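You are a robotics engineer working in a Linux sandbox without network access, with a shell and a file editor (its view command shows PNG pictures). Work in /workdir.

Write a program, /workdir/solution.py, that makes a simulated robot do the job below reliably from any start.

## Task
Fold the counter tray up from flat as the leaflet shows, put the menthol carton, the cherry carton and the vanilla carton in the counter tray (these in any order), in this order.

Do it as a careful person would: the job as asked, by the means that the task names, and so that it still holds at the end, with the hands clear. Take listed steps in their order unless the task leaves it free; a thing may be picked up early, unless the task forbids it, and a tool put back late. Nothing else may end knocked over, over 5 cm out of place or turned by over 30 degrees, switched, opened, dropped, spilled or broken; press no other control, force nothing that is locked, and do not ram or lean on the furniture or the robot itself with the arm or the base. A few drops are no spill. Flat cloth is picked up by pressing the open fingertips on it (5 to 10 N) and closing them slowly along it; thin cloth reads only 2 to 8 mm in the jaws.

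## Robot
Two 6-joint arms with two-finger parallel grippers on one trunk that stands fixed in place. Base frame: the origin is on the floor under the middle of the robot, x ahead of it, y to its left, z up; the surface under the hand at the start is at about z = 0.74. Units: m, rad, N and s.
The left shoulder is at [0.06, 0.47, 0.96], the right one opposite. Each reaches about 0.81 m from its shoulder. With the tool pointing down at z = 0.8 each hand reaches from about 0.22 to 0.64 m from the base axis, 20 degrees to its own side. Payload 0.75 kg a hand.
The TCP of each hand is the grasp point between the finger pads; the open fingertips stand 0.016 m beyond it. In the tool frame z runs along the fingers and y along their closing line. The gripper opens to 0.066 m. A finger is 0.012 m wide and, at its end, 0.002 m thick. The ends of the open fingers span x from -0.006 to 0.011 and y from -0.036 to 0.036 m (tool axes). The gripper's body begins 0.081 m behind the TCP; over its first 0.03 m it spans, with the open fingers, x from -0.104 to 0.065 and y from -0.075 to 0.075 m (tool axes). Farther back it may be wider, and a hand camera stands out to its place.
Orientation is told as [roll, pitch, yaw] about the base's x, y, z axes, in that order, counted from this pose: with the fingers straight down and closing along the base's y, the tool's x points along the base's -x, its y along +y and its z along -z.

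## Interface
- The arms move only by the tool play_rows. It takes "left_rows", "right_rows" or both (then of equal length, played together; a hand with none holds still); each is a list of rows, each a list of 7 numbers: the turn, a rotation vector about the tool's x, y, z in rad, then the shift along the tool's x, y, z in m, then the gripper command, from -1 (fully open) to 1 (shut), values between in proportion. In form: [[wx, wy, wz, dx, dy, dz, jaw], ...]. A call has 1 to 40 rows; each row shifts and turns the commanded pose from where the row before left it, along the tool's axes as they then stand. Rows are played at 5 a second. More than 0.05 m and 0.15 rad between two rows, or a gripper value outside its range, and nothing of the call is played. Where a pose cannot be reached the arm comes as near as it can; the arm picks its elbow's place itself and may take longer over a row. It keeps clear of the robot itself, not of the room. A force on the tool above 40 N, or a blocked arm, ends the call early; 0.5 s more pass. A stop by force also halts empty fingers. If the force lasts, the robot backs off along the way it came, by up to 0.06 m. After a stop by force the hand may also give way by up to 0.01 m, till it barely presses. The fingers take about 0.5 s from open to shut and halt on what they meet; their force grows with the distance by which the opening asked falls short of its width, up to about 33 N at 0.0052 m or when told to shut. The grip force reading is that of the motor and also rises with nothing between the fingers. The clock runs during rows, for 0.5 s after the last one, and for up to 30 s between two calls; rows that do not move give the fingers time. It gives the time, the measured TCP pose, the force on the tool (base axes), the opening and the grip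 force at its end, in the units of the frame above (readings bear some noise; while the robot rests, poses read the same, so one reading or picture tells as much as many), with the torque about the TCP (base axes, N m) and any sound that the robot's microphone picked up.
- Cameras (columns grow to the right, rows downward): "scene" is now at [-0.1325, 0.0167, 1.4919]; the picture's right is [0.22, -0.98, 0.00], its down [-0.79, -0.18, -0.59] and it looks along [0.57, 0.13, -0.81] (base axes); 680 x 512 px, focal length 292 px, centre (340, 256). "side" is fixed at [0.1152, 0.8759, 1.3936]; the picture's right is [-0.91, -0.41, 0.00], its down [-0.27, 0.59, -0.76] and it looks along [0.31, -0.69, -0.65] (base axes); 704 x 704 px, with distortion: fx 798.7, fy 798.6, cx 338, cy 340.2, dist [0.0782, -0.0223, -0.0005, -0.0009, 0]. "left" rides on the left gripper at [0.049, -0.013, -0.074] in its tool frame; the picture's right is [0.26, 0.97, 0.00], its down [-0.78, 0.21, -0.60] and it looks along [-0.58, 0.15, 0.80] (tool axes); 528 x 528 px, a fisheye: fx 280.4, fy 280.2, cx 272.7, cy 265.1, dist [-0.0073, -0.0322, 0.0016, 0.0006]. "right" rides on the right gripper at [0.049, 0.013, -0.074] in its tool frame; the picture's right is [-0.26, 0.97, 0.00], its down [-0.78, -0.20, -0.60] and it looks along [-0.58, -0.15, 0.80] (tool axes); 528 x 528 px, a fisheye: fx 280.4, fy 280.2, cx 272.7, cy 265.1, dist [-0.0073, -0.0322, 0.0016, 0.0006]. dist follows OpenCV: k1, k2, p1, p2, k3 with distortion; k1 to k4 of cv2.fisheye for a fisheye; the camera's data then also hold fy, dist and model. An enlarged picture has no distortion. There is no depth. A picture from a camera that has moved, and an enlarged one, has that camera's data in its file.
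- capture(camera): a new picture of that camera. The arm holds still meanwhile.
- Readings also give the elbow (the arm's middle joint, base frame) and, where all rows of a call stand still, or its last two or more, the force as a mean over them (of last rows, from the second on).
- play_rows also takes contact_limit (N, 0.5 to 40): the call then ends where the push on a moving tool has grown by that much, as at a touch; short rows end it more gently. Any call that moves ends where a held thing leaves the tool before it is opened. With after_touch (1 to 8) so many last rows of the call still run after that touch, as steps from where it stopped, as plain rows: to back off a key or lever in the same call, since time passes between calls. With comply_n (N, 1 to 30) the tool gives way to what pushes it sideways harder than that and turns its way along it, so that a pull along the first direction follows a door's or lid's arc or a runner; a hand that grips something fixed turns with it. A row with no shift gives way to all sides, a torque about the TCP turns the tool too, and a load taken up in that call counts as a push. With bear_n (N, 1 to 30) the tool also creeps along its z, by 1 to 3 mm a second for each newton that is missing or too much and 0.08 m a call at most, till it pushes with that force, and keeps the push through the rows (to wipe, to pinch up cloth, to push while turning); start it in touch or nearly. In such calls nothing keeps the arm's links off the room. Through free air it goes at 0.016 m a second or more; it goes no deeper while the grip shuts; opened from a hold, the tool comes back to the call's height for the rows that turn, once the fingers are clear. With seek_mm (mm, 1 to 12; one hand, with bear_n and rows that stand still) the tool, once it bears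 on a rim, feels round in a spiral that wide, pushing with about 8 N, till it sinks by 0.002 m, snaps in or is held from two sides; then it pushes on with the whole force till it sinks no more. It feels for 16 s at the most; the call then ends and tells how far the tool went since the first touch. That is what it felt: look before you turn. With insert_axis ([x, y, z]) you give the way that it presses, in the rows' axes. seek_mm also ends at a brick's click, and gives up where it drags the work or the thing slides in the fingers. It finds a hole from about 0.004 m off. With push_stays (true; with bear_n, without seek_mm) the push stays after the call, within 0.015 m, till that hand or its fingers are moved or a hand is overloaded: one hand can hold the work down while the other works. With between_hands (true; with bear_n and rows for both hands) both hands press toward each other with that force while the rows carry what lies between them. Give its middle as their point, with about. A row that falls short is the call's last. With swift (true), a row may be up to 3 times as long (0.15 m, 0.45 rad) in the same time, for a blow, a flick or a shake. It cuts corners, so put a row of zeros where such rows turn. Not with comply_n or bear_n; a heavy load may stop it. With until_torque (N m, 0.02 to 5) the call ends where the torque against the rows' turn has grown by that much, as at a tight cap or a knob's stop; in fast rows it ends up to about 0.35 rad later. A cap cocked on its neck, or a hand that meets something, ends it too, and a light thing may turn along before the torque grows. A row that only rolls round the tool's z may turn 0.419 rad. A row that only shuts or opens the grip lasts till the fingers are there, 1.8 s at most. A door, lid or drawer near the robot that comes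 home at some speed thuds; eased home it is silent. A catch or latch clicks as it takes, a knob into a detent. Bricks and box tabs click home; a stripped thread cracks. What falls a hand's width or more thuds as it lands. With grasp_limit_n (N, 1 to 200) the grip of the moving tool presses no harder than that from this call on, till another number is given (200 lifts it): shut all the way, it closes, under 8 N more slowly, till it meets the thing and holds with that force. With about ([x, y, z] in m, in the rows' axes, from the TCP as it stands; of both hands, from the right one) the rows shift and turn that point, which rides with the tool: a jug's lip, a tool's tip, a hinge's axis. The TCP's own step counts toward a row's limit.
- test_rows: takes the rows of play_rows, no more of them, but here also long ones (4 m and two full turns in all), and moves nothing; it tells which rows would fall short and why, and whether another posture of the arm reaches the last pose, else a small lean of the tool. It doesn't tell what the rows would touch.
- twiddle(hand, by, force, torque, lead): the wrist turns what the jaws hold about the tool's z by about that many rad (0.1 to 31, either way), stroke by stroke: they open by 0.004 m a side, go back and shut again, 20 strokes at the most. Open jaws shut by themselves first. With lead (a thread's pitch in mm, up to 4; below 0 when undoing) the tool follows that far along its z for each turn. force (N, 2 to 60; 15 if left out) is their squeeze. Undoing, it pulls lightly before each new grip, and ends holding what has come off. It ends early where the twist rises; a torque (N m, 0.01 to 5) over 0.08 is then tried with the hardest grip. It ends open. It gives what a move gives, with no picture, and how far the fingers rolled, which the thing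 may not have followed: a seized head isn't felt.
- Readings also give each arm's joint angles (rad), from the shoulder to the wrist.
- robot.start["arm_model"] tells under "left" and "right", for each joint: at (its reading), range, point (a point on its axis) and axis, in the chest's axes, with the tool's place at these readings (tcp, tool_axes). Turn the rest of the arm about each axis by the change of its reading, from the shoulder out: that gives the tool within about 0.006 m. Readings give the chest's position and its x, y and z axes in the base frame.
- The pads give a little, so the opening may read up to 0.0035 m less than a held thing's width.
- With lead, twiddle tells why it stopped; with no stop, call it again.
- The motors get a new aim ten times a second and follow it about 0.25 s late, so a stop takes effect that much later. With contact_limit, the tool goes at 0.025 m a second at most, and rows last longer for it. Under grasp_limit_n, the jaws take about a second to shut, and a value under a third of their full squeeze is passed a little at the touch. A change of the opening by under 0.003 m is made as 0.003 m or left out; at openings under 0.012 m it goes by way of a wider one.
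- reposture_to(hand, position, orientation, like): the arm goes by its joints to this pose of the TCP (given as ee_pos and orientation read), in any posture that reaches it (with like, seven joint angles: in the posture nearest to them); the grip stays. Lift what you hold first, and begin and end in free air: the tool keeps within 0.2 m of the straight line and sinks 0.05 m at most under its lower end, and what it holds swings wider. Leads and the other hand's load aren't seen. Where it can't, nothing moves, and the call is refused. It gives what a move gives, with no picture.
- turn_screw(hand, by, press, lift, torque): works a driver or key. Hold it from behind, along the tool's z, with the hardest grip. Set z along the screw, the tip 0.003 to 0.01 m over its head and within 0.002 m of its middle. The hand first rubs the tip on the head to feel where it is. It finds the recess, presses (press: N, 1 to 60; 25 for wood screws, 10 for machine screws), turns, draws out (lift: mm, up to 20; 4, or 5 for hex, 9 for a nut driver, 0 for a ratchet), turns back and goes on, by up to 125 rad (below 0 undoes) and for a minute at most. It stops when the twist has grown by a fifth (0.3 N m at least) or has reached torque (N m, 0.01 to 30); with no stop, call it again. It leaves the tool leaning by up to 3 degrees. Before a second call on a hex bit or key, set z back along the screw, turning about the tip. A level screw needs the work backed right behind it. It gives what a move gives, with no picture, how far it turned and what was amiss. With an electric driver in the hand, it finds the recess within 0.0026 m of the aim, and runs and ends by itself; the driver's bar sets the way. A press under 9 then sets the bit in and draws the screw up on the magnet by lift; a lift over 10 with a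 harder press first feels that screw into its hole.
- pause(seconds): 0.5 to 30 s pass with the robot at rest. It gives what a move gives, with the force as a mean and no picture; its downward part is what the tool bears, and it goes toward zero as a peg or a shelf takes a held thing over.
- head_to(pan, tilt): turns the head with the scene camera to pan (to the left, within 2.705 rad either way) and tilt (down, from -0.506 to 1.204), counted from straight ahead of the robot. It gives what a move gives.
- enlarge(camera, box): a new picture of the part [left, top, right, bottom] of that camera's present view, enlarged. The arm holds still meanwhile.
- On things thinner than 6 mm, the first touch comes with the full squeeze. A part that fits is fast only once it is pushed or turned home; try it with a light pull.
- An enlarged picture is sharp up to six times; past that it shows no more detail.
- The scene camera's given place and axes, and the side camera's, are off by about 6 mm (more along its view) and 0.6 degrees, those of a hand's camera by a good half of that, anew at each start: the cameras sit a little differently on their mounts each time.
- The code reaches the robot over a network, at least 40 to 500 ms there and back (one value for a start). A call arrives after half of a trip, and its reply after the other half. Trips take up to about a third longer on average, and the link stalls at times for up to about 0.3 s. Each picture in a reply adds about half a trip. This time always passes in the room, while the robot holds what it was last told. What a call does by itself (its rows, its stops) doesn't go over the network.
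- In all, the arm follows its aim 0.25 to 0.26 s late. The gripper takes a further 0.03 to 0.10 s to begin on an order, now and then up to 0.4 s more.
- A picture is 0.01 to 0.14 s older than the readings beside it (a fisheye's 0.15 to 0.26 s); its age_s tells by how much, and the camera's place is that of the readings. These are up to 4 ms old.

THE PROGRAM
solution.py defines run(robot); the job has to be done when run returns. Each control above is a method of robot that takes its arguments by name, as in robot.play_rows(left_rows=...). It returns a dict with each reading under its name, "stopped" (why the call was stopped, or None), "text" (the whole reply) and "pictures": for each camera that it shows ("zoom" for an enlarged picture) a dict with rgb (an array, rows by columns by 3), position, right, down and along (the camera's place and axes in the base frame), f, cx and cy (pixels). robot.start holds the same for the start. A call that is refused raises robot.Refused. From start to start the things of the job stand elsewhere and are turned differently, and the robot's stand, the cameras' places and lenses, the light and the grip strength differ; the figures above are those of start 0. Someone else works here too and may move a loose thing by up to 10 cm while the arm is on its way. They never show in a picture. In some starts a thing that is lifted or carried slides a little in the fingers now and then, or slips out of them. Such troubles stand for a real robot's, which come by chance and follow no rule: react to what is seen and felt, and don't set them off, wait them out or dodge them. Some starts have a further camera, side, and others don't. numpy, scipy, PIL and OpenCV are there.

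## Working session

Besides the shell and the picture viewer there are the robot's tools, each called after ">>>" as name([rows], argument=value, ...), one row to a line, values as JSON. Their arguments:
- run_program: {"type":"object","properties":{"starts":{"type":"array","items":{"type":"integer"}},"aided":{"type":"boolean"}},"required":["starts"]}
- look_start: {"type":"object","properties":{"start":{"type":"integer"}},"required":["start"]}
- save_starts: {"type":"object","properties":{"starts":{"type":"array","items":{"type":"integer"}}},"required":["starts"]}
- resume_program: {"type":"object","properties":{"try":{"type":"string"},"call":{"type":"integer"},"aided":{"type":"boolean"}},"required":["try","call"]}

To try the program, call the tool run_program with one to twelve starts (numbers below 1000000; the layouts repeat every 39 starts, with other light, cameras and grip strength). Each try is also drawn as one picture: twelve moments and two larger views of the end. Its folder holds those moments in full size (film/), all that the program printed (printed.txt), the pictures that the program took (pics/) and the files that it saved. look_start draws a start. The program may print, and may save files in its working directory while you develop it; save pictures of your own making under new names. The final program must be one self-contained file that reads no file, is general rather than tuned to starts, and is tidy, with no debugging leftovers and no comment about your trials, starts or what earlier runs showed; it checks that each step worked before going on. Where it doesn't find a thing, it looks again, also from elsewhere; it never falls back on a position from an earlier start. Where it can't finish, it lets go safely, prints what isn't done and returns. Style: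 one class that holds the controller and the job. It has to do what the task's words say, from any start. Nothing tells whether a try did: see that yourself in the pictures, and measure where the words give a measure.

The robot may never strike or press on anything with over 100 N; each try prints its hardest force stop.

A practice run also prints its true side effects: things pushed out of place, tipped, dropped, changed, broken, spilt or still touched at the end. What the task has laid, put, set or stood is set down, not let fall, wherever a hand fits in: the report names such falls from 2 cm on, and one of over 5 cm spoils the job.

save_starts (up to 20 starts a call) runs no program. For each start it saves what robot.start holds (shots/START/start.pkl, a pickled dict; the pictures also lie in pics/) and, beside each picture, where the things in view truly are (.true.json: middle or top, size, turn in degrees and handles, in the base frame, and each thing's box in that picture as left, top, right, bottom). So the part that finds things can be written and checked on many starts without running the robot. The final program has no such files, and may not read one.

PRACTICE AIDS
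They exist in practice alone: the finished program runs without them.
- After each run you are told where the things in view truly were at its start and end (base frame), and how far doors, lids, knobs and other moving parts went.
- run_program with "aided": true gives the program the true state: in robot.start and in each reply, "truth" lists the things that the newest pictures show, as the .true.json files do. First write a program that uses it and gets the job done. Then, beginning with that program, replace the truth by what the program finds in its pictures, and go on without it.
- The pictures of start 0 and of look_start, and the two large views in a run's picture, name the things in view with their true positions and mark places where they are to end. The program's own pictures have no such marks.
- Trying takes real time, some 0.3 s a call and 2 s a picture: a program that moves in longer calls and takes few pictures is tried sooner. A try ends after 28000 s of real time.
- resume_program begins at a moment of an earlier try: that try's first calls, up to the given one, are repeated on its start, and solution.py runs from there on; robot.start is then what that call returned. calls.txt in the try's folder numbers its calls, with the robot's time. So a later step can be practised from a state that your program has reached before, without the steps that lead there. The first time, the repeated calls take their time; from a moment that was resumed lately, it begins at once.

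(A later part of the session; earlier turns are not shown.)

```bash
cd /workdir; sed -n 1000,1350p solution.py
```

```text
        return np.array(min(poses, key=cost))

    def off_bench(self):
        """Whether the tray lies too far from its place; the fine calibration needs it closer than the folding."""
        slack = np.array([0.012, 0.03, 7] if 'squared' in self.done else [0.006, 0.015, 3])
        return (np.abs(self.tray[:3] - self.bench) > slack).any()

    def drag_points(self, side, poses, spots):
        """For each of these spots on the tray at which the hand can follow it along poses: its waypoints."""
        found = {}
        for spot in spots:
            for lean, yaw in itertools.product((10, 20, 30), (-90, 0, 90)):
                tips = [origin + axes @ [*spot, CARD] for origin, axes in map(lying, poses)]
                toward = unit(np.cross(Z, shoulder(side) - tips[len(tips) // 2]))
                axes = spin(toward, lean) @ spin(-side * Z, yaw) @ DOWN
                path = [aim(tip, axes, TOGETHER) for tip in tips]
                if all(self.is_clear(side, point) for point in path) and reachable(side, varied(path[0], 0.09 * Z)):
                    found[spot, lean, yaw] = path
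        return found

    def move_tray(self):
        """Bring the tray to the bench by a raised wall if a hand can take one, else under the fingertips."""
        for sv, side in itertools.product(SIGNS, sorted(SIGNS, key=lambda side: -side * self.tray[1])):
            point = self.astride(side, sv, gap=0.045)
            if (self.angle('wall', sv) > 55 and not 15 < self.angle('outer', side) < 80
                    and all(self.is_clear(side, varied(point, z * Z)) for z in (0, 0.07))
                    and reachable(side, carried(point, self.tray, self.bench))):
                return self.pull_tray(side, sv)
        return self.drag_tray()

    def pull_tray(self, side, sv):
        self.grip_wall(side, sv)
        poses = np.linspace(self.tray[:3], self.bench, 12)
        self.play({side: [carried(self.astride(side, sv), self.tray, pose) for pose in poses]})
        self.tray[:3] = self.bench
        self.release_wall(side, sv)

    def drag_tray(self):
        """Slide the tray along under the fingertips: with both hands it turns too, with one it only shifts."""
        poses = np.linspace(self.tray[:3], self.bench, 5)
        spots = [(0.142, 0), (0.142, -0.04), (0.085, 0), (0.085, -0.04), (0.085, 0.04), (0.03, -0.04)]
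        if max(self.angle('wall', sv) for sv in SIGNS) > 30:
            spots = [(0.142, 0)] * all(self.angle('outer', su) < 15 for su in SIGNS) + [(0.075, 0)]
        paths = None
        if abs(self.bench[2] - self.tray[2]) > 2:
            left, right = (self.drag_points(side, poses, [(side * u, v) for u, v in spots]) for side in SIGNS)
            pairs = sorted(itertools.product(left, right), key=lambda pair: pair[1][0][0] - pair[0][0][0])
            paths = next(({1: left[a], -1: right[b]} for a, b in pairs
                          if min(map(apart, left[a], right[b])) > 0.045), None)
        poses[:, 2] = self.tray[2]
        for share, side in itertools.product((1, 0.5), sorted(SIGNS, key=lambda side: -side * self.tray[1])):
            if paths is None:
                singles = self.drag_points(side, poses[0] + share * (poses - poses[0]),
                                           [(0, 0)] + [(s * u, v) for u, v in spots for s in (side, -side)])
                paths = next(({side: path} for path in singles.values()), None)
        if paths is None:
            raise RuntimeError('the tray is out of reach')
        self.travel({side: varied(path[0], 0.07 * Z) for side, path in paths.items()})
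        self.follow_tray()
        self.press({side: path[0] for side, path in paths.items()}, 14)
        slides = {}
        count = 2 + int(max(np.linalg.norm(path[-1].tip - path[0].tip) for path in paths.values()) / 0.012)
        for side, path in paths.items():
            hold, shifts = self.arms[side].aim, np.array([point.tip - path[0].tip for point in path])
            shifts = np.array([np.interp(np.linspace(0, 4, count + 1), range(5), column) for column in shifts.T]).T
            slides[side] = [varied(hold, shift, force=hold.force + 3 * unit(shift - last + 1e-9 * Z))
                            for last, shift in zip(shifts, shifts[1:])] + [varied(hold, shifts[-1])]
        self.play(slides)
        self.lift(paths)

    # -- Folding --------------------------------------------------------------------------------

    def tool(self, out, tilt, nose, lean=0):
        """Tool axes that close along out and turn the nose to nose; the wrist leans to out by tilt, to nose by lean."""
        across = out * cosd(tilt) - Z * sind(tilt)
        along = -(out * sind(tilt) + Z * cosd(tilt))
        across *= -np.sign(np.cross(across, along) @ nose)
        along = along * cosd(lean) - nose * sind(lean)
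        return np.c_[np.cross(across, along), across, along]

    def least_lean(self, side, path_for, least=0):
        """The smallest lean to the hand's own side with which it reaches all of path_for(lean)."""
        for lean in range(least, 41, 5):
            if all(reachable(side, point) for point in path_for(lean)):
                return lean
        raise RuntimeError('the tray is out of reach')

    def hold_down(self, side, u, v, axes, force, others=None):
        """Pin the card to the table with shut fingers, while the other hand may go to wait at a waypoint."""
        self.travel({side: aim(self.at(u, v, 0.075), axes, TOGETHER), **(others or {})})
        self.follow_tray()
        self.press({side: aim(self.at(u, v, CARD), axes, TOGETHER)}, force)
        if abs(v) < FLOOR_V or self.angle('wall', -1) < 3:
            self.follow_tray()
        return self.braced(side)

    def lifting_hand(self):
        """The hand on whose side the blank's near edge leaves more room before the robot's body."""
        return 1 if self.tray[2] < 86 else -1

    def pin_far_wall(self, side, others):
        u = 0.01 * side

        def point(lean, z=0.):
            return aim(self.at(u, -0.078, z), self.tool(self.way(0, 1), -5, self.way(-side, 0), -lean), TOGETHER)

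        lean = self.least_lean(side, lambda lean: [point(lean), point(lean, 0.1)], 10)
        return self.hold_down(side, u, -0.078, point(lean).axes, 21, others)

    def near_edge(self, side, pivot, angle, beyond=0., push=0., rise=0., tilt=10, depth=0., lean=0):
        """A waypoint for the outer finger's pad on the blank's near edge, as that swings up about the far crease."""
        out, up = (self.way(0, cosd(a), sind(a)) for a in (angle, angle + 90))
        axes = self.tool(self.way(0, 1), tilt, self.way(-side, 0), -lean)
        tip = pivot + out * (2 * FLOOR_V + WALL + beyond) + axes[:, 2] * depth - self.way(0, 0.096 * depth)
        return aim(tip, axes, 0.04, self.way(0, 1), rise * up - push * (out + self.way(0.11 * side, 0)))

    def crack(self):
        """Start the far crease: pin the far wall, and lift the near edge by the friction of a finger pushed on it."""
        side = self.lifting_hand()
        other, u = -side, 0.06 * side
        self.loose.add(('wall', -1))

        def beside(z):
            return varied(self.near_edge(side, self.at(u, -FLOOR_V, 0), 0, 0.005), z * Z)

        brace = self.pin_far_wall(other, {side: beside(0.075)})
        self.go(side, beside(0.008), 0.012)
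        self.go(side, beside(-0.002), 0.004, free=False)
        arm = self.arms[side]
        arm.goal = arm.q
        pivot = self.at(u, -FLOOR_V, self.here(side, finger=self.way(0, 1)).tip[2] - TABLE + 0.0003)
        outward, gap = self.way(0.11 * side, 1), arm.gap

        def play(points, shares):
            self.play({side: points, other: [brace(-outward * push * share) for share in shares]})

        def edge(*numbers):
            return self.near_edge(side, pivot, *numbers)

        def pushes():
            # The finger gives a little under the push, which tells that the push has arrived.
            return arm.gap - gap > 0.0015

        push = 9
        for _ in range(3):
            play([edge(0, 0.003, 0, -1), edge(0, 0, 0, -2), edge(0, -0.001, push / 2, -2), edge(0, -0.002, push, -3)],
                 (0, 0, 0.25, 0.5))
            if pushes() or (self.here(side).position - arm.aim.position) @ outward < 0.004:
                break
            # The fingertip has caught on the table or its edge, so come again a little higher.
            pivot[2] = max(pivot[2], TABLE) + 0.001
            play([edge(0, 0.005, 0, 2)] * 2, [0])
        while not pushes() and push < 12:
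            push += 1.5
            play([edge(0, -0.002, push, -3)], [0.5])
        play([edge(a, -0.002, push, min(2.5, 0.2 * a)) for a in (0, 0, *ramp(0, 32, 2))]
             + [edge(a, -0.002, push) for a in ramp(32, 10, 2.5)], [0.5])
        play([edge(10), edge(10, 0.005), edge(10, 0.01)], (0.25, 0))
        self.lift(SIGNS)

    def raise_near_wall(self):
        """Pin the far wall so that the rest tips up, get a finger under the near wall, grip that and fold it over."""
        side = self.lifting_hand()
        other, u = -side, 0.06 * side
        start = np.clip(self.angle('wall', -1) - 3, 3, 17)
        self.loose.add(('wall', 1))

        def edge(*numbers):
            return self.near_edge(side, self.at(u, -FLOOR_V, 0.002), *numbers)

        def forked(floor, wall, lean, force=0., gap=SHUT):
            tip = self.at(u, -FLOOR_V, 0.003) + sum(length * self.way(0, cosd(a), sind(a))
                                                    for length, a in ((2 * FLOOR_V, floor), (0.017, wall)))
            axes = self.tool(self.way(0, 1), 90 - wall, self.way(-side, 0), -lean)
            return aim(tip + self.way(0, 0.0015) * (gap > 0), axes, gap, self.way(0, 1), -force * Z)

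        def lifting(angle):
            push = np.interp(angle, [start, start + 3, 30, 40], [0, 4, 4, 0])
            tilt, depth, leaning = (np.interp(angle, [start, max(start + 3, 17), 45], values)
                                    for values in ((20, 20, 40), (0.01, 0.012, 0.037), (0, 0, lean)))
            return edge(angle, -0.0005 * push, push, 2.5, tilt, depth, leaning)

        lean = self.least_lean(side, lambda lean: [forked(0, 133, lean), forked(0, 75, lean), forked(45, 50, lean)])
        self.pin_far_wall(other, {side: varied(edge(0, 0.008, 0, 0, 12), 0.11 * Z)})
        self.go(side, edge(start, 0.008, 0, 0, 14, 0.01))
        self.play({side: [edge(start, 0.004, 0, 0, 20, 0.01), edge(start, 0, 0, 0, 20, 0.01)]
                   + [lifting(a) for a in ramp(start, 45, 2.5)]})
        self.play({side: [forked(45, 47, lean, 0, gap) for gap in (0.03, 0.02, 0.012, 0.005, SHUT, SHUT, SHUT)]})
        self.arms[side].grips = 'card'
        self.play({side: [forked(a, a + 2, lean) for a in (*ramp(45, 55, 2.5), *ramp(55, 35, 5))]})
        self.lift([other], 0.04)
        self.go(other, varied(self.arms[other].aim, self.way(0.19 * other, 0, 0.14)), 0.03)
        corners = [(35, 37), (20, 55), (0, 75), (0, 95), (0, 115), (0, 133)]
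        self.play({side: [forked(floor, wall, lean, np.interp(wall, [50, 130], [2, 9]))
                          for a, b in zip(corners, corners[1:]) for floor, wall in np.linspace(a, b, 6)[1:]]})
        let_go = varied(forked(0, 70, lean), gap=0.024)
        self.play({side: [forked(0, wall, lean, 2) for wall in ramp(133, 70, 6)] + [let_go] * 2})
        self.arms[side].grips = None
        self.go(side, varied(let_go, 0.06 * self.way(0, cosd(70), sind(70))))

    def work_wall(self, sv, hold_v, first):
        """Pin the floor with one hand and bring the other to first(side, axes), outside a long wall."""
        side = 1 if self.tray[1] > -0.01 else -1
        axes = {s: self.tool(self.way(0, 1), 0, self.way(s, 0), 25) for s in SIGNS}
        self.hold_down(-side, -0.032 * side, sv * hold_v, axes[-side], 22)
        point = first(side, axes[side])
        self.travel({side: varied(point, self.way(0.03 * side, 0, 0.07))})
        self.go(side, point)
        return side, axes[side]

    def on_wall(self, side, sv, angle, radius):
        """A point on the outside of a long wall at this fold, and the direction that folds it further."""
        along, inward = (self.way(0, sv * cosd(a), sind(a)) for a in (angle, angle + 90))
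        return self.at(0.028 * side, sv * FLOOR_V, CARD / 2) + along * radius - inward * CARD / 2, inward

    def scoop_wall(self, sv):
        """Swing a long wall that has been started up past upright, on the pad of one open finger."""
        start = np.clip(self.angle('wall', sv) - 4, 8, 17)

        def point(side, axes, angle, share=1., clear=0.):
            edge, inward = self.on_wall(side, sv, angle, np.interp(angle, [80, 95], [WALL, 0.044]) + clear)
            depth = np.interp(angle, [8, 20, 80, 95], [0.002, 0.01, 0.012, 0])
            force = 6 * inward + self.way(0, -sv) * np.interp(angle, [20, 70], [6, 0])
            return aim(edge - depth * Z, axes, 0.06, self.way(0, sv), force * share)

        side, axes = self.work_wall(sv, 0.02, lambda side, axes: point(side, axes, start, 0, 0.008))
        brace = self.braced(-side)
        path = [point(side, axes, start, share) for share in (0, 0.5, 1)]
        path += [point(side, axes, a) for a in ramp(start, 104, 6)]
        path += [point(side, axes, a, 0, 0.003) for a in ramp(104, 45, 10)]
        self.play({side: path, -side: [brace(0.5 * p.force * [1, 1, 0]) for p in path]})
        self.lift(SIGNS)

    def crease_wall(self, sv):
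        """Press a long wall far over a few times, so that it springs back no farther than upright."""
        def point(side, axes, angle, force=0., radius=0.045):
            tip, inward = self.on_wall(side, sv, angle, radius)
            return aim(tip - inward * CARD / 2, axes, TOGETHER, force=inward * min(force, 7) - Z * max(force - 7, 0))

        self.loose.update(('ear', su, sv) for su in SIGNS)
        wall = self.angle('wall', sv)
        start, rounds = min(wall - 20, 55), self.tries[self.crease_wall, sv]
        side, axes = self.work_wall(sv, -0.02, lambda side, axes: point(side, axes, start, 0, 0.048))
        for cycle in range(3 if wall < 80 else 1):
            angles = (*ramp(start, 130, 10), *ramp(130, 146, 4), 146, 146, 146, 146)
            forces = np.interp(angles, [65, 125, 135, 146], [0, 7, 7, min(16 + 3 * (cycle + rounds), 28)])
            self.play({side: [point(side, axes, a, f, 0.045 + 0.003 * (a > 135)) for a, f in zip(angles, forces)]})
            self.play({side: [point(side, axes, a) for a in (146, 135, 125, 110, 100, 90, 80, 70, 60)]})
        self.go(side, varied(self.arms[side].aim, self.way(0.04 * side, 0, 0.06)))
        self.lift([-side])

    def fold_ear(self, su, sv):
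        """Sweep an ear round into the tray and pinch it against its wall, which the other hand props outward."""
        side, out = su, self.way(0, sv)

        def propping(tilt):
            return self.tool(out, tilt, self.way(-side, 0), 18)

        self.hold_down(-side, -0.012 * su, sv * 0.03, propping(0), 18)
        hold = self.arms[-side].aim
        props = [aim(hold.tip, propping(tilt), TOGETHER, force=hold.force) for tilt in (0, 4, 8, 11)]
        self.play({-side: props[1:]})
        self.follow_tray()
        axes = self.tool(self.way(0, sv), 0, self.way(su, 0), 12)

        def inner_finger(u, v, gap):
            return aim(self.at(su * u, sv * v, 0.027), axes, gap, -out)

        def sweeping(angle):
            v = FLOOR_V + 0.006 - 0.036 * sind(angle)
            return inner_finger(EAR_U + 0.036 * cosd(angle), v, np.clip(0.092 - v, 0.01, 0.056))

        def pinching(gap):
            return inner_finger(0.095, 0.067 - gap, gap)

        start = np.clip(self.angle('ear', su, sv) - 35, -85, 20)
        self.travel({side: varied(sweeping(start), 0.06 * Z)})
        self.go(side, sweeping(start))
        self.play({side: [sweeping(a) for a in ramp(start, 120, 15)]})
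        self.play({side: [pinching(gap) for gap in (0.045, 0.036, 0.03, 0.021, 0.012, 0.012, 0.012)]})
        self.play({side: [pinching(0.03), pinching(0.036)] + [sweeping(a) for a in (120, 105, 90, 75, 60, 45)]})
        self.lift([side], 0.06)
        self.play({-side: props[::-2]})
        self.lift([-side])

    def astride(self, side, sv, fold=None, force=0., tilt=0., gap=SHUT):
        """A waypoint for fingers astride a long wall, at a fold of that wall and a tilt of the tray."""
        fold = min(self.angle('wall', sv), 86) if fold is None else fold
        reach = self.way(0, sv * (2 * FLOOR_V + 0.0185 * cosd(fold)), CARD / 2 + 0.0185 * sind(fold))
        tip = self.at(0.03 * side, -sv * FLOOR_V, 0) + spin(self.way(sv, 0), tilt) @ reach
        return aim(tip, self.tool(self.way(0, sv), 90 - fold - tilt, self.way(-side, 0), -20), gap, force=-force * Z)

    def grip_wall(self, side, sv):
        self.travel({side: varied(self.astride(side, sv, gap=0.045), self.way(0, 0.006 * sv, 0.06))})
        self.follow_tray()
        self.go(side, varied(self.astride(side, sv, gap=0.045), 0.002 * Z))
        self.play({side: [self.astride(side, sv, gap=gap) for gap in (0.035, 0.025, 0.015, 0.005, SHUT, SHUT, SHUT)]})
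        self.arms[side].grips = 'card'

    def release_wall(self, side, sv):
        fold = UPRIGHT + 1 + self.wall_bias[sv]
        self.play({side: [self.astride(side, sv, fold - short, 5) for short in (4, 2, 0, 0)]
                   + [self.astride(side, sv, fold, 2, 0, gap) for gap in (0.004, 0.01, 0.02, 0.03, 0.045)]})
        self.arms[side].grips = None
        self.lift([side])

    def set_wall(self, sv):
        """Stand a long wall just short of upright, where its ears fit under the top of the end wall."""
        if ('set', sv) in self.done:
            self.wall_bias[sv] = np.clip(self.wall_bias[sv] + UPRIGHT - self.angle('wall', sv), -4, 6)
        side = -1 if self.angle('outer', -1) < 15 else 1
        self.grip_wall(side, sv)
        self.release_wall(side, sv)
        self.done.add(('set', sv))

    def raise_end(self, su):
        """Tilt the tray by its near wall, get a finger under an end flap and swing that up."""
        side, out = su, self.way(su, 0)
        self.loose.update((name, su) for name in ('outer', 'top', 'inner'))
        self.grip_wall(-side, 1)
        self.follow_tray()

        def finger(tip, tilt=28, force=0 * Z):
            return aim(tip, self.tool(out, tilt, self.way(0, -1)), 0.04, out, force)

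        def swinging(angle):
            along, up = (self.way(su * cosd(a), 0, sind(a)) for a in (angle, angle + 90))
            crease = self.at(su * (FLOOR_U + CARD / 2), np.interp(angle, [10, 50], [0.015, 0]), 0)
            return finger(crease + along * np.interp(angle, [3, 12, 40, 70], [0.1, 0.097, 0.089, 0.08]),
                          np.interp(angle, [12, 45, 90], [28, 38, 8]), 1.5 * up)

        self.play({-side: [self.astride(-side, 1, 86, 0, tilt) for tilt in (0, 4, 8, 12, 15)]})
        self.travel({side: finger(self.at(su * 0.24, 0.015, 0.07))})
        self.go(side, finger(self.at(su * 0.24, 0.015, 0.006)))
        self.go(side, finger(self.at(su * 0.219, 0.015, 0.006)), 0.01)
        self.play({side: [swinging(a) for a in (4, 5, 6, 7, 8, 8)],
                   -side: [self.astride(-side, 1, 86, force, tilt)
                           for force, tilt in ((0, 12), (0, 8), (0, 4), (2, 0), (8, 0), (13, 0))]})
        self.play({side: [swinging(a) for a in (*ramp(8, 92, 6), *ramp(92, 30, 9))]})
        self.go(side, varied(self.arms[side].aim, 0.07 * unit(out + Z), force=0 * Z))
        self.release_wall(-side, 1)

    def on_flap(self, su, outer, bend):
        """A waypoint for the inner finger on an end flap's inner wall, which is bent that far from the outer wall."""
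        def along(angle):
            return self.way(su * cosd(angle), 0, sind(angle))

        out, inward = along(0), along(outer + bend + 90)
        crease = self.at(su * FLOOR_U, 0, CARD / 2) + OUTER * along(outer) + TOP * along(outer + rolled(bend)[0])
        radius = np.interp(bend, [90, 150], [0.033, 0.045])
        tip = crease + radius * along(outer + bend) - CARD / 2 * inward + PIVOT * out
```

```bash
cd /workdir; sed -n 1350,1700p solution.py
```

```text
        tip = crease + radius * along(outer + bend) - CARD / 2 * inward + PIVOT * out
        axes = self.tool(out, np.interp(bend, [0, 90, 120, 150], [35, 30, 15, 5]), self.way(0, -1))
        return aim(tip, axes, np.interp(outer, [45, 90], [0.025, 0.06]), -out, 3 * inward * (outer == 90))

    def behind_flap(self, su, outer, radius, tilt, gap):
        """A waypoint for the outer finger on an end flap's outer wall: its tip, or its pad if the wrist leans in."""
        out, off = self.way(su, 0), PIVOT + (OUTER - radius) * max(-sind(tilt), 0)
        tip = self.at(su * (FLOOR_U + off + radius * cosd(outer)), 0, radius * sind(outer))
        return aim(tip, self.tool(out, tilt, self.way(0, -1)), gap, out)

    def roll_end(self, su):
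        """Pin the floor, roll an end flap over the ears from wherever it stands, and pinch its inner wall home."""
        side, out = su, self.way(su, 0)
        outer, bend = self.angle('outer', su), max(self.angle('top', su) + self.angle('inner', su) - 8, 0)
        self.hold_down(-side, -0.045 * su, 0, self.tool(self.way(0, 1), 0, -out, 22), 18)
        if bend > 65:
            # A flap that was rolled before is hooked and may yet spring back, so each finger takes one of its walls.
            path = [self.behind_flap(su, a, 0.044, min(110 - a, 55), 0.042) for a in ramp(min(outer, 35) - 14, 90, 6)]
        else:
            path = [varied(self.on_flap(su, outer - 4, bend), 0.01 * out)]
            path += [self.on_flap(su, a, bend) for a in ramp(outer - 6, 90, 8)]
            path += [self.on_flap(su, 90, b) for b in (*ramp(bend, 120, 10), *ramp(120, 158, 6.5))]
        self.travel({side: varied(path[0], -0.07 * path[0].axes[:, 2])})
        self.go(side, path[0])
        self.play({side: path})
        try:
            self.pinch_home(su)
        finally:
            self.play({side: [varied(self.arms[side].aim, gap=OPEN, force=0 * Z)] * 3}, grasp_limit_n=200)
            self.lift([side])
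        self.lift([-side])
        self.done.add(('pushed', su))

    def pinch_home(self, su):
        """Pinch an inner wall upright. The hand rocks on its outer finger, so the inner one lifts the tabs along."""
        side, arm = su, self.arms[su]
        for _ in range(3):
            start, end = self.behind_flap(su, 90, 0.019, -12, 0.033), self.behind_flap(su, 90, 0.019, 1, 0.008)
            self.play({side: blend(arm.aim, start, 0.004)})
            self.play({side: [varied(point, gap=point.gap - 0.004) for point in blend(start, end, 0.001)]
                       + [varied(end, gap=SHUT)] * 3})
            if arm.gap < 0.011:
                break
        if not 0.005 < arm.gap < 0.011:
            raise RuntimeError('the inner wall has not gone home')
        # A light grip keeps the wall upright while the hand rocks back and so draws the tabs into their slots.
        back = [varied(self.behind_flap(su, 90, 0.019, tilt, 0.0085 - 0.034 * sind(tilt)), force=-min(2 * k, 8) * Z)
                for k, tilt in enumerate((0, 0, *ramp(0, -14, 2), -14))]
        self.play({side: [varied(point, gap=SHUT) for point in back]}, grasp_limit_n=11)

    def seat_end(self, su):
        """Press on the top of a rolled end till its tabs click into the floor."""
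        side, axes = su, self.tool(self.way(0, 1), 0, self.way(su, 0))
        self.travel({side: aim(self.at(su * 0.11, 0, 0.11), axes, 0.02)})
        self.follow_tray()
        self.press({side: aim(self.at(su * 0.11, 0, 0.058), axes, 0.02)}, 22)
        self.lift([side], 0.05)
        self.done.discard(('pushed', su))
        if 'click' in self.heard or self.tries[self.seat_end, su] > 4:
            self.done.add(('seated', su))
            self.heard = ''

    # -- The cartons ----------------------------------------------------------------------------

    def in_the_way(self, pose):
        """Whether a carton at this pose would meet the tray on its way to the bench, or the hands at work there."""
        zones = list(itertools.product(np.linspace(self.tray[:3], self.bench, 6), ((0.24, 0.075), (0.18, 0.125))))
        zones += [(np.r_[at[:2], self.tray[2]], size) for at, size in zones]
        zones += [(self.bench, (0.3, 0.07)), (self.bench, (0.2, 0.15))]
        corners = carton_corners(pose)
        corners = np.vstack([corners, corners.mean(0)])
        return any((np.abs(local(at, corners)[:, :2]) < size).all(1).any() for at, size in zones)

    def to_other_cartons(self, name, point):
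        others = [pose for key, pose in self.cartons.items() if key != name]
        return min((np.linalg.norm(pose[:2] - point[:2]) for pose in others), default=np.inf)

    def spare_places(self, name):
        """Free places on the table for a carton, the nearest and handiest first."""
        pose = self.cartons[name]
        places = [np.array([x, y, 0]) for x in np.arange(0.29, 0.56, 0.04) for y in np.arange(-0.51, 0.52, 0.03)]
        places.sort(key=lambda at: np.linalg.norm(at[:2] - pose[:2]) + 0.5 * abs(at[0] - 0.4))
        return (at for at in places if self.on_table(at, 0.06) and self.to_other_cartons(name, at) > 0.11
                and not any(self.in_the_way(at + [dx, dy, 0]) for dx in (-0.02, 0.02) for dy in (-0.025, 0.025)))

    def grip_on(self, pose, grip, gap, height=0.):
        """The waypoint for a carton at this pose; grip is the hand's turn, pitch and roll against the carton."""
        half_turn, pitch, roll = grip
        axes = spin(Z, pose[2] + half_turn) @ spin(Y, pitch) @ spin(X, roll) @ DOWN
        return aim(lying(pose)[0] + Z * (height + GRIP_HEIGHT), axes, gap)

    def plan_move(self, name, places, height, *gone):
        """A hand, a grip and a place with which a carton can be moved once those named are gone, or None."""
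        pose = self.cartons[name]
        gap = 0.056 if self.slot_of(pose) is not None else OPEN
        rolls = (0,) if height else (0, 10, -10, 20, -20)
        grips = sorted(itertools.product((0, 180), (0, 12, -12, 24, -24, 36, -36), rolls),
                       key=lambda grip: abs(grip[1]) + 2 * abs(grip[2]))

        def suits(side, at, grip, gap, height):
            return all(self.is_clear(side, self.grip_on(at, grip, gap, height + up), name, *gone)
                       for up in (0, 0.045, 0.09))

        takes = [(side, grip) for grip in grips for side in sorted(SIGNS, key=lambda side: -side * pose[1])
                 if suits(side, pose, grip, gap, 0)][:12]
        for at, (side, grip) in itertools.product(places, takes):
            for turned in (0, 180):
                goal = at + [0, 0, turned - grip[0]]
                if suits(side, goal, grip, 0.052, height):
                    return side, grip, goal, gap
        return None

    def carry_path(self, side, name, end):
        """From where the hand holds a carton to a waypoint, as low as the tray and the other cartons allow."""
        path = swing(side, self.arms[side].aim, end)
        path = [point for a, b in zip([self.arms[side].aim] + path, path) for point in line(a, b, 0.02)]
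        heights, zone = [], (0.2 if 'folded' in self.done else 0.31, 0.145)
        for point in path:
            near_tray = 'squared' in self.done and (np.abs(local(self.tray, point.tip)[:2]) < zone).all()
            heights.append(0.075 if near_tray else 0.062 if self.to_other_cartons(name, point.tip) < 0.12 else 0.018)
        base = TABLE + GRIP_HEIGHT
        path = [varied(point, Z * (base + height - point.tip[2])) for point, height in zip(path, heights)]
        return line(self.arms[side].aim, path[0]) + [p for a, b in zip(path, path[1:]) for p in line(a, b, 0.025)]

    def move_carton(self, name, side, grip, goal, gap, height):
        """Take a carton, checking by the hand's camera that it is still there, and set it down gently at goal."""
        pose, arm = self.cartons[name], self.arms[side]
        floor = CARD if self.slot_of(pose) is not None else 0
        self.travel({side: self.grip_on(pose, grip, gap, 0.075)})
        self.anchor(side)
        seen = find_carton(*self.hand_view(side), table_grid(pose[:2], (0.16, 0.16), 0.001), name)
        if seen is None and name in self.missed:
            seen = pose.copy()
        if seen is None or np.linalg.norm(seen[:2] - pose[:2]) > 0.025:
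            self.missed.add(name)
            raise RuntimeError(f'the {name} carton is not where it was')
        self.missed.discard(name)
        seen[2] = pose[2] + (seen[2] - pose[2] + 90) % 180 - 90
        self.go(side, self.grip_on(seen, grip, gap, 0.04))
        self.go(side, self.grip_on(seen, grip, gap, floor), 0.012)
        self.play({side: [varied(arm.aim, gap=SHUT)] * 6}, grasp_limit_n=GRIP_FORCE)
        arm.grips = 'carton'
        self.check_hold(side, name)
        self.dropped.add(name)
        taken = self.here(side).tip[2] - arm.aim.tip[2]
        self.play({side: self.carry_path(side, name, self.grip_on(goal, grip, SHUT, height))}, free=True)
        self.check_hold(side, name)
        if height:
            before = self.tray
            self.look_at_tray()
            goal = np.r_[self.at(*local(before, lying(goal)[0]))[:2], goal[2] + self.tray[2] - before[2]]
            if np.linalg.norm(self.tray[:2] - before[:2]) > 0.03 and not floor:
                goal, height = seen, 0  # the tray has been moved meanwhile, so the carton goes back for now
            self.play({side: self.carry_path(side, name, self.grip_on(goal, grip, SHUT, height))}, free=True)
        self.go(side, self.grip_on(goal, grip, SHUT, height + taken + 0.012), 0.012)
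        self.go(side, self.grip_on(goal, grip, SHUT, height + taken - 0.002), 0.004, free=False)
        self.check_hold(side, name)
        self.let_go(side)
        self.cartons[name] = goal
        self.dropped.discard(name)

    def check_hold(self, side, name):
        if not CARTON[1] - 0.007 < self.arms[side].gap < CARTON[1] + 0.008:
            raise RuntimeError(f'the {name} carton is not held well')

    def let_go(self, side):
        arm = self.arms[side]
        self.play({side: [varied(arm.aim, gap=min(arm.gap + 0.008, OPEN), force=0 * Z)] * 3}, grasp_limit_n=200)
        arm.grips = None
        self.lift([side], 0.07)

    def slot_of(self, pose):
        """Which third of the folded tray a carton stands in, or None if it is not in the tray."""
        if 'folded' not in self.done:
            return None
        u, v, _ = local(self.tray, lying(pose)[0])
        return int(np.clip(round(u / SLOT_PITCH), -1, 1)) if abs(u) < 0.1 and abs(v) < 0.05 else None

    def slot_poses(self, slots):
        """Places for a carton in these thirds of the tray: their middles, then a little to either side."""
        return [np.r_[self.at(slot * SLOT_PITCH + shift, 0, 0)[:2], self.tray[2] - 90]
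                for slot in slots for shift in ((0, 0.002, -0.002, 0.004, -0.004) if slot == 0 else (0, -0.002 * slot))]

    def misfit(self, name):
        """How far the corners of a carton in the tray stand out of their place along the tray."""
        pose = self.cartons[name]
        along = local(self.tray, carton_corners(pose))[:, 0] - self.slot_of(pose) * SLOT_PITCH
        return np.abs(along).max() - CARTON[1] / 2

    def put_aside(self, name):
        move = self.plan_move(name, itertools.islice(self.spare_places(name), 30), 0)
        return self.draw_near(name) if move is None else self.move_carton(name, *move, 0)

    def draw_near(self, name):
        """Slide a carton that no hand can take towards a shoulder, under the fingertips."""
        top = lying(self.cartons[name])[0] + Z * CARTON[2]

        def has_room(point):
            return ((np.abs(local(self.tray, point.tip)[:2]) > (0.17, 0.115)).any()
                    and self.to_other_cartons(name, point.tip) > 0.075)

        for lean, veer, side in itertools.product((20, 30, 40, 50, 58), (0, 30, -30, 60, -60), SIGNS):
            toward = unit((shoulder(side) - top) * [1, 1, 0])
            axes = spin(np.cross(Z, toward), lean) @ self.tool(np.cross(Z, toward), 0, -toward)
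            way = spin(Z, veer) @ toward
            path = [aim(top + k * way, axes, TOGETHER) for k in np.arange(-0.006, 0.07, 0.008)]
            if (all(self.is_clear(side, point, name) for point in path + [varied(path[0], 0.06 * Z)])
                    and all(map(has_room, path[4:]))):
                self.travel({side: varied(path[0], 0.04 * Z)})
                self.press({side: path[0]}, 10)
                hold = self.arms[side].aim
                self.play({side: [varied(hold, point.tip - path[0].tip, force=hold.force + 3 * way) for point in path]})
                return self.lift([side], 0.05)
        raise RuntimeError(f'the {name} carton cannot be moved')

    def put_in(self, name):
        """Put a carton into a free third of the tray, or else make the move that prepares for that."""
        taken = {self.slot_of(pose): key for key, pose in self.cartons.items() if key != name}
        taken.pop(None, None)
        free = sorted({1, 0, -1} - set(taken), key=lambda slot: -slot * self.cartons[name][1])
        attempt = self.tries[self.put_in, name]
        making_room = ((key, free) for slot, key in taken.items()
                       if self.plan_move(name, self.slot_poses([slot]), CARD, key))
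        squaring = ((key, [slot]) for slot, key in taken.items() if attempt in (3, 5) and self.misfit(key) > 0.005)
        for key, slots in itertools.chain([(name, free)], making_room, squaring):
            move = self.plan_move(key, self.slot_poses(slots), CARD)
            if move is not None:
                return self.move_carton(key, *move, CARD)
        if self.slot_of(self.cartons[name]) is not None:
            return self.dropped.discard(name)
        return self.move_tray() if attempt > 2 and self.off_bench() else self.put_aside(name)

    def seek_carton(self, name):
        """Look from elsewhere for a carton that the head does not see."""
        for view, camera in self.look_around():
            pose = find_carton(view, camera, table_grid((0.5, camera[0][1]), (0.3, 0.3), 0.002), name)
            if pose is not None:
                self.cartons[name] = pose
                return self.put_in(name) if self.slot_of(pose) is None else self.done.add(('found', name))
        raise RuntimeError(f'the {name} carton was not found')

    # -- The job --------------------------------------------------------------------------------

    def is_rolled(self, su):
        return self.angle('outer', su) > 80 and self.angle('top', su) + self.angle('inner', su) > 150

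    def folding_step(self):
        """The leaflet's next step for the tray as it is now: long walls, ears, then each end."""
        if self.angle('wall', 1) < 12:
            return (self.crack,) if self.angle('wall', -1) < 4 else (self.raise_near_wall,)
        for sv in (-1, 1):
            if self.angle('wall', sv) < 45:
                return self.scoop_wall, sv
        for sv in (-1, 1):
            if self.angle('wall', sv) > UPRIGHT - max(self.tries[self.crease_wall, sv] - 4, 0):
                self.done.add(('creased', sv))
            if ('creased', sv) not in self.done:
                return self.crease_wall, sv
        for su, sv in itertools.product(SIGNS, SIGNS):
            if self.angle('outer', su) < 15 and self.angle('ear', su, sv) < 75:
                return self.fold_ear, su, sv
        for su in SIGNS:
            if self.is_rolled(su):
                if ('seated', su) not in self.done:
                    return self.seat_end if ('pushed', su) in self.done else self.roll_end, su
                continue
            self.done.discard(('seated', su))
            if self.angle('outer', su) < 15:
                return self.raise_end, su
            for sv in SIGNS:
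                if abs(self.angle('wall', sv) - UPRIGHT) > 2 and self.tries[self.set_wall, sv] < 3:
                    return self.set_wall, sv
            return self.roll_end, su
        return None

    def next_step(self):
        """What to do next, as a method and its arguments, or None when the job is done."""
        if 'rough' not in self.done:
            return self.calibrate, 'rough', 4
        if self.bench is None:
            self.bench = self.choose_bench()
        if all(self.is_rolled(su) and ('seated', su) in self.done for su in SIGNS):
            self.done.add('folded')
            self.tray[3:], self.loose = 90, set()
        if 'folded' not in self.done:
            for name, pose in self.cartons.items():
                if name not in self.unseen and self.in_the_way(pose):
                    return self.put_aside, name
            if self.off_bench():
                return self.move_tray,
            if 'squared' not in self.done:
                return self.calibrate, 'squared', len(VIEWS)
            return self.folding_step()
        for name in CARTON_COLOURS:
            if name in self.unseen and ('found', name) not in self.done:
                return self.seek_carton, name
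            if self.slot_of(self.cartons[name]) is None or name in self.dropped:
                return self.put_in, name
        return None

    def recover(self):
        """Set down or let go of what the hands hold, and raise them."""
        for side, arm in self.arms.items():
            if arm.grips == 'carton' and arm.gap > 0.03:
                with suppress(RuntimeError):
                    self.go(side, varied(arm.aim, Z * (TABLE + CARD + GRIP_HEIGHT - arm.aim.tip[2])), 0.008, free=False)
            if arm.grips:
                with suppress(RuntimeError):
                    self.let_go(side)
        for side, arm in self.arms.items():
            if arm.aim.tip[2] < TABLE + 0.09:
                with suppress(RuntimeError):
                    self.lift([side])

    def attempt(self, step, *arguments):
        """Try a step, and tell whether it went through."""
        try:
            step(*arguments)
        except (RuntimeError, ValueError, cv2.error) as trouble:
            print(f'{step.__name__}: {trouble}')
            self.recover()
            return False
        return True

    def run(self):
        """Look and take the next step, till nothing is left to do or one step has been tried too often."""
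        self.wake()
        while any(self.attempt(self.survey) for _ in range(4)):
            step = self.next_step()
            if step is None:
                return
            self.tries[step] += 1
            if self.tries[step] > MOST_TRIES:
                break
            self.attempt(*step)
        missing = [f'putting in the {name} carton' for name in CARTON_COLOURS
                   if name not in self.cartons or self.slot_of(self.cartons[name]) is None]
        print('Not done:', ', '.join(['folding the tray'] * ('folded' not in self.done) + missing))


def run(robot):
    TrayJob(robot).run()
```

>>> run_program(starts=[117,118,119,120,121,122,123,124,125,126,127,128], aided=false)

```text
start 117: the program ran to its end; ended at 1143 s after 595 calls; force stops 0; side effects: none; picture: runs/107_start117/film.png
truly, at the start (base frame, m): counter tray middle [0.502, 0.354, 0.741], turned -79.0 degrees; menthol carton middle [0.437, 0.057, 0.762], turned 22.0 degrees; counter tray inside top [0.506, 0.355, 0.743], turned -79.0 degrees; cherry carton middle [0.304, -0.304, 0.762], turned -1.0 degrees; vanilla carton middle [0.449, -0.108, 0.762], turned 39.0 degrees; counter tray front wall middle [0.416, 0.337, 0.741], turned to 0.0 degrees (shut 90.0, open 0.0); counter tray right front ear middle [0.444, 0.2, 0.741], turned to 0.0 degrees (shut 90.0, open 0.0); counter tray left front ear middle [0.39, 0.474, 0.741], turned to 0.0 degrees (shut 90.0, open 0.0); counter tray right outer wall middle [0.53, 0.214, 0.741], turned to 0.0 degrees (shut 90.0, open 0.0); counter tray left outer wall middle [0.474, 0.494, 0.741], turned to 0.0 degrees (shut 90.0, open 0.0); counter tray right wall top middle [0.536, 0.185, 0.741],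 turned to 0.0 degrees (shut 90.0, open 0.0); counter tray left wall top middle [0.468, 0.523, 0.741], turned to 0.0 degrees (shut 90.0, open 0.0); counter tray back wall middle [0.589, 0.371, 0.741], turned to 0.0 degrees (shut 90.0, open 0.0); counter tray right inner wall middle [0.542, 0.156, 0.741], turned to 0.0 degrees (shut 90.0, open 0.0); counter tray left inner wall middle [0.462, 0.552, 0.741], turned to 0.0 degrees (shut 90.0, open 0.0); counter tray right back ear middle [0.615, 0.234, 0.741], turned to 0.0 degrees (shut 90.0, open 0.0)
truly, at the end (base frame, m): counter tray middle [0.397, -0.012, 0.741], turned -87.0 degrees; menthol carton middle [0.401, -0.077, 0.765], turned -177.0 degrees; counter tray inside top [0.401, -0.012, 0.743], turned -87.0 degrees; cherry carton middle [0.396, -0.011, 0.765], turned -176.0 degrees; vanilla carton middle [0.398, 0.052, 0.765], turned 2.0 degrees; counter tray right wall top middle [0.402, -0.125, 0.794], turned to 90.8 degrees (shut 90.0, open 0.0); counter tray right outer wall middle [0.402, -0.128, 0.768], turned to 89.5 degrees (shut 90.0, open 0.0); counter tray right front ear middle [0.368, -0.126, 0.767], turned to 89.5 degrees (shut 90.0, open 0.0); counter tray right inner wall middle [0.402, -0.121, 0.768], turned to 88.5 degrees (shut 90.0, open 0.0); counter tray left wall top middle [0.392, 0.1, 0.794], turned to 90.9 degrees (shut 90.0, open 0.0); counter tray right back ear middle [0.437, -0.123, 0.767], turned to 89.5 degrees (shut 90.0, open 0.0); counter tray left outer wall middle [0.391, 0.104, 0.768], turned to 89.5 degrees (shut 90.0, open 0.0); counter tray left front ear middle [0.357, 0.099, 0.767], turned to 89.5 degrees (shut 90.0, open 0.0); counter tray left back ear middle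 [0.426, 0.102, 0.767], turned to 89.5 degrees (shut 90.0, open 0.0); counter tray left inner wall middle [0.392, 0.097, 0.768], turned to 88.3 degrees (shut 90.0, open 0.0)
truly, parts that move: counter tray front wall turns from 90 (shut) to 0 (open) degrees: 0 at the start, 0 to 152.8 on the way, 89.3 at the end; counter tray right front ear turns from 90 (shut) to 0 (open) degrees: 0 at the start, -51.6 to 162.6 on the way, 89.5 at the end; counter tray left front ear turns from 90 (shut) to 0 (open) degrees: 0 at the start, -51.6 to 162.3 on the way, 89.5 at the end; counter tray right outer wall turns from 90 (shut) to 0 (open) degrees: 0 at the start, -0.1 to 90.5 on the way, 89.5 at the end; counter tray left outer wall turns from 90 (shut) to 0 (open) degrees: 0 at the start, -2 to 90.5 on the way, 89.5 at the end; counter tray right wall top turns from 90 (shut) to 0 (open) degrees: 0 at the start, 0 to 99.4 on the way, 90.8 at the end; counter tray left wall top turns from 90 (shut) to 0 (open) degrees: 0 at the start, -0.7 to 99.2 on the way, 90.9 at the end; counter tray back wall turns from 90 (shut) to 0 (open) degrees: 0 at the start, 0 to 151 on the way, 89.3 at the end
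put_aside: the vanilla carton is not held well
move_tray: the tray has been moved

start 118: the program ran to its end; ended at 1087 s after 569 calls; force stops 0; side effects: none; picture: runs/107_start118/film.png
truly, at the start (base frame, m): counter tray middle [0.277, 0.052, 0.741], turned -95.0 degrees; menthol carton middle [0.516, 0.354, 0.762], turned -119.0 degrees; counter tray inside top [0.281, 0.051, 0.743], turned -95.0 degrees; cherry carton middle [0.507, -0.03, 0.762], turned 69.0 degrees; vanilla carton middle [0.354, -0.364, 0.762], turned -63.0 degrees; counter tray right back ear middle [0.35, -0.096, 0.741], turned to 0.0 degrees (shut 90.0, open 0.0); counter tray right outer wall middle [0.264, -0.09, 0.741], turned to 0.0 degrees (shut 90.0, open 0.0); counter tray right wall top middle [0.261, -0.12, 0.741], turned to 0.0 degrees (shut 90.0, open 0.0); counter tray left outer wall middle [0.291, 0.193, 0.741], turned to 0.0 degrees (shut 90.0, open 0.0); counter tray left back ear middle [0.377, 0.182, 0.741], turned to 0.0 degrees (shut 90.0, open 0.0); counter tray right inner wall middle [0.258, -0.149, 0.741], turned to 0.0 degrees (shut 90.0, open 0.0); counter tray left wall top middle [0.294, 0.223, 0.741], turned to 0.0 degrees (shut 90.0, open 0.0); counter tray back wall middle [0.365, 0.043, 0.741], turned to 0.0 degrees (shut 90.0, open 0.0); counter tray left inner wall middle [0.296, 0.252, 0.741], turned to 0.0 degrees (shut 90.0, open 0.0); counter tray left front ear middle [0.204, 0.199, 0.741], turned to 0.0 degrees (shut 90.0, open 0.0); counter tray front wall middle [0.189, 0.06, 0.741], turned to 0.0 degrees (shut 90.0, open 0.0)
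truly, at the end (base frame, m): counter tray middle [0.383, -0.01, 0.741], turned -90.0 degrees; menthol carton middle [0.38, 0.059, 0.765], turned 180.0 degrees; counter tray inside top [0.387, -0.01, 0.743], turned -90.0 degrees; cherry carton middle [0.383, -0.074, 0.765], turned -1.0 degrees; vanilla carton middle [0.385, -0.01, 0.765], turned -179.0 degrees; counter tray right wall top middle [0.382, -0.122, 0.794], turned to 91.1 degrees (shut 90.0, open 0.0); counter tray right outer wall middle [0.382, -0.126, 0.768], turned to 89.5 degrees (shut 90.0, open 0.0); counter tray right front ear middle [0.348, -0.122, 0.767], turned to 89.5 degrees (shut 90.0, open 0.0); counter tray right inner wall middle [0.382, -0.119, 0.768], turned to 88.1 degrees (shut 90.0, open 0.0); counter tray left wall top middle [0.384, 0.103, 0.794], turned to 90.6 degrees (shut 90.0, open 0.0); counter tray right back ear middle [0.417, -0.123, 0.767], turned to 89.5 degrees (shut 90.0, open 0.0); counter tray left outer wall middle [0.384, 0.106, 0.768], turned to 89.5 degrees (shut 90.0, open 0.0); counter tray left front ear middle [0.349, 0.103, 0.767], turned to 89.5 degrees (shut 90.0, open 0.0); counter tray left inner wall middle [0.384, 0.099, 0.768], turned to 88.6 degrees (shut 90.0, open 0.0); counter tray left back ear middle [0.419, 0.103, 0.767], turned to 89.5 degrees (shut 90.0, open 0.0)
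truly, parts that move: counter tray right back ear turns from 90 (shut) to 0 (open) degrees: 0 at the start, -42.2 to 167.3 on the way, 89.5 at the end; counter tray right outer wall turns from 90 (shut) to 0 (open) degrees: 0 at the start, -2.5 to 90.5 on the way, 89.5 at the end; counter tray right wall top turns from 90 (shut) to 0 (open) degrees: 0 at the start, 0 to 99.5 on the way, 91.1 at the end; counter tray left outer wall turns from 90 (shut) to 0 (open) degrees: 0 at the start, -2.3 to 90.5 on the way, 89.5 at the end; counter tray left back ear turns from 90 (shut) to 0 (open) degrees: 0 at the start, -42.2 to 168.9 on the way, 89.5 at the end; counter tray right inner wall turns from 90 (shut) to 0 (open) degrees: 0 at the start, -0.1 to 110.3 on the way, 88.1 at the end; counter tray left wall top turns from 90 (shut) to 0 (open) degrees: 0 at the start, -0.9 to 99.4 on the way, 90.6 at the end; counter tray back wall turns from 90 (shut) to 0 (open) degrees: 0 at the start, 0 to 150.7 on the way, 89.3 at the end
put_aside: the cherry carton is not where it was

start 119: the program ran to its end; ended at 1032 s after 581 calls; force stops 0; side effects: none; picture: runs/107_start119/film.png
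truly, at the start (base frame, m): counter tray middle [0.484, -0.003, 0.741], turned 108.0 degrees; menthol carton middle [0.541, 0.3, 0.762], turned 19.0 degrees; counter tray inside top [0.48, -0.004, 0.743], turned 108.0 degrees; cherry carton middle [0.502, -0.316, 0.762], turned -114.0 degrees; vanilla carton middle [0.366, -0.315, 0.762], turned -19.0 degrees; counter tray right wall top middle [0.43, 0.161, 0.741], turned to 0.0 degrees (shut 90.0, open 0.0); counter tray right back ear middle [0.358, 0.103, 0.741], turned to 0.0 degrees (shut 90.0, open 0.0); counter tray right outer wall middle [0.439, 0.133, 0.741], turned to 0.0 degrees (shut 90.0, open 0.0); counter tray right inner wall middle [0.421, 0.189, 0.741], turned to 0.0 degrees (shut 90.0, open 0.0); counter tray right front ear middle [0.522, 0.157, 0.741], turned to 0.0 degrees (shut 90.0, open 0.0); counter tray left back ear middle [0.445, -0.162, 0.741], turned to 0.0 degrees (shut 90.0, open 0.0); counter tray back wall middle [0.4, -0.03, 0.741], turned to 0.0 degrees (shut 90.0, open 0.0); counter tray left outer wall middle [0.529, -0.138, 0.741], turned to 0.0 degrees (shut 90.0, open 0.0); counter tray left wall top middle [0.538, -0.166, 0.741], turned to 0.0 degrees (shut 90.0, open 0.0); counter tray left inner wall middle [0.547, -0.194, 0.741], turned to 0.0 degrees (shut 90.0, open 0.0); counter tray front wall middle [0.568, 0.025, 0.741], turned to 0.0 degrees (shut 90.0, open 0.0)
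truly, at the end (base frame, m): counter tray middle [0.388, -0.01, 0.741], turned 93.0 degrees; menthol carton middle [0.382, 0.057, 0.765], turned 4.0 degrees; counter tray inside top [0.384, -0.01, 0.743], turned 93.0 degrees; cherry carton middle [0.395, -0.075, 0.765], turned -177.0 degrees; vanilla carton middle [0.389, -0.011, 0.765], turned 3.0 degrees; counter tray left wall top middle [0.394, -0.123, 0.794], turned to 90.7 degrees (shut 90.0, open 0.0); counter tray left outer wall middle [0.394, -0.126, 0.768], turned to 89.5 degrees (shut 90.0, open 0.0); counter tray left back ear middle [0.359, -0.124, 0.767], turned to 89.5 degrees (shut 90.0, open 0.0); counter tray left inner wall middle [0.394, -0.119, 0.768], turned to 88.5 degrees (shut 90.0, open 0.0); counter tray left front ear middle [0.429, -0.121, 0.767], turned to 89.5 degrees (shut 90.0, open 0.0); counter tray right wall top middle [0.381, 0.103, 0.794], turned to 91.4 degrees (shut 90.0, open 0.0); counter tray right outer wall middle [0.381, 0.106, 0.768], turned to 89.5 degrees (shut 90.0, open 0.0); counter tray right back ear middle [0.347, 0.101, 0.767], turned to 89.5 degrees (shut 90.0, open 0.0); counter tray right front ear middle [0.416, 0.104, 0.767], turned to 89.5 degrees (shut 90.0, open 0.0); counter tray right inner wall middle [0.382, 0.099, 0.768], turned to 87.8 degrees (shut 90.0, open 0.0)
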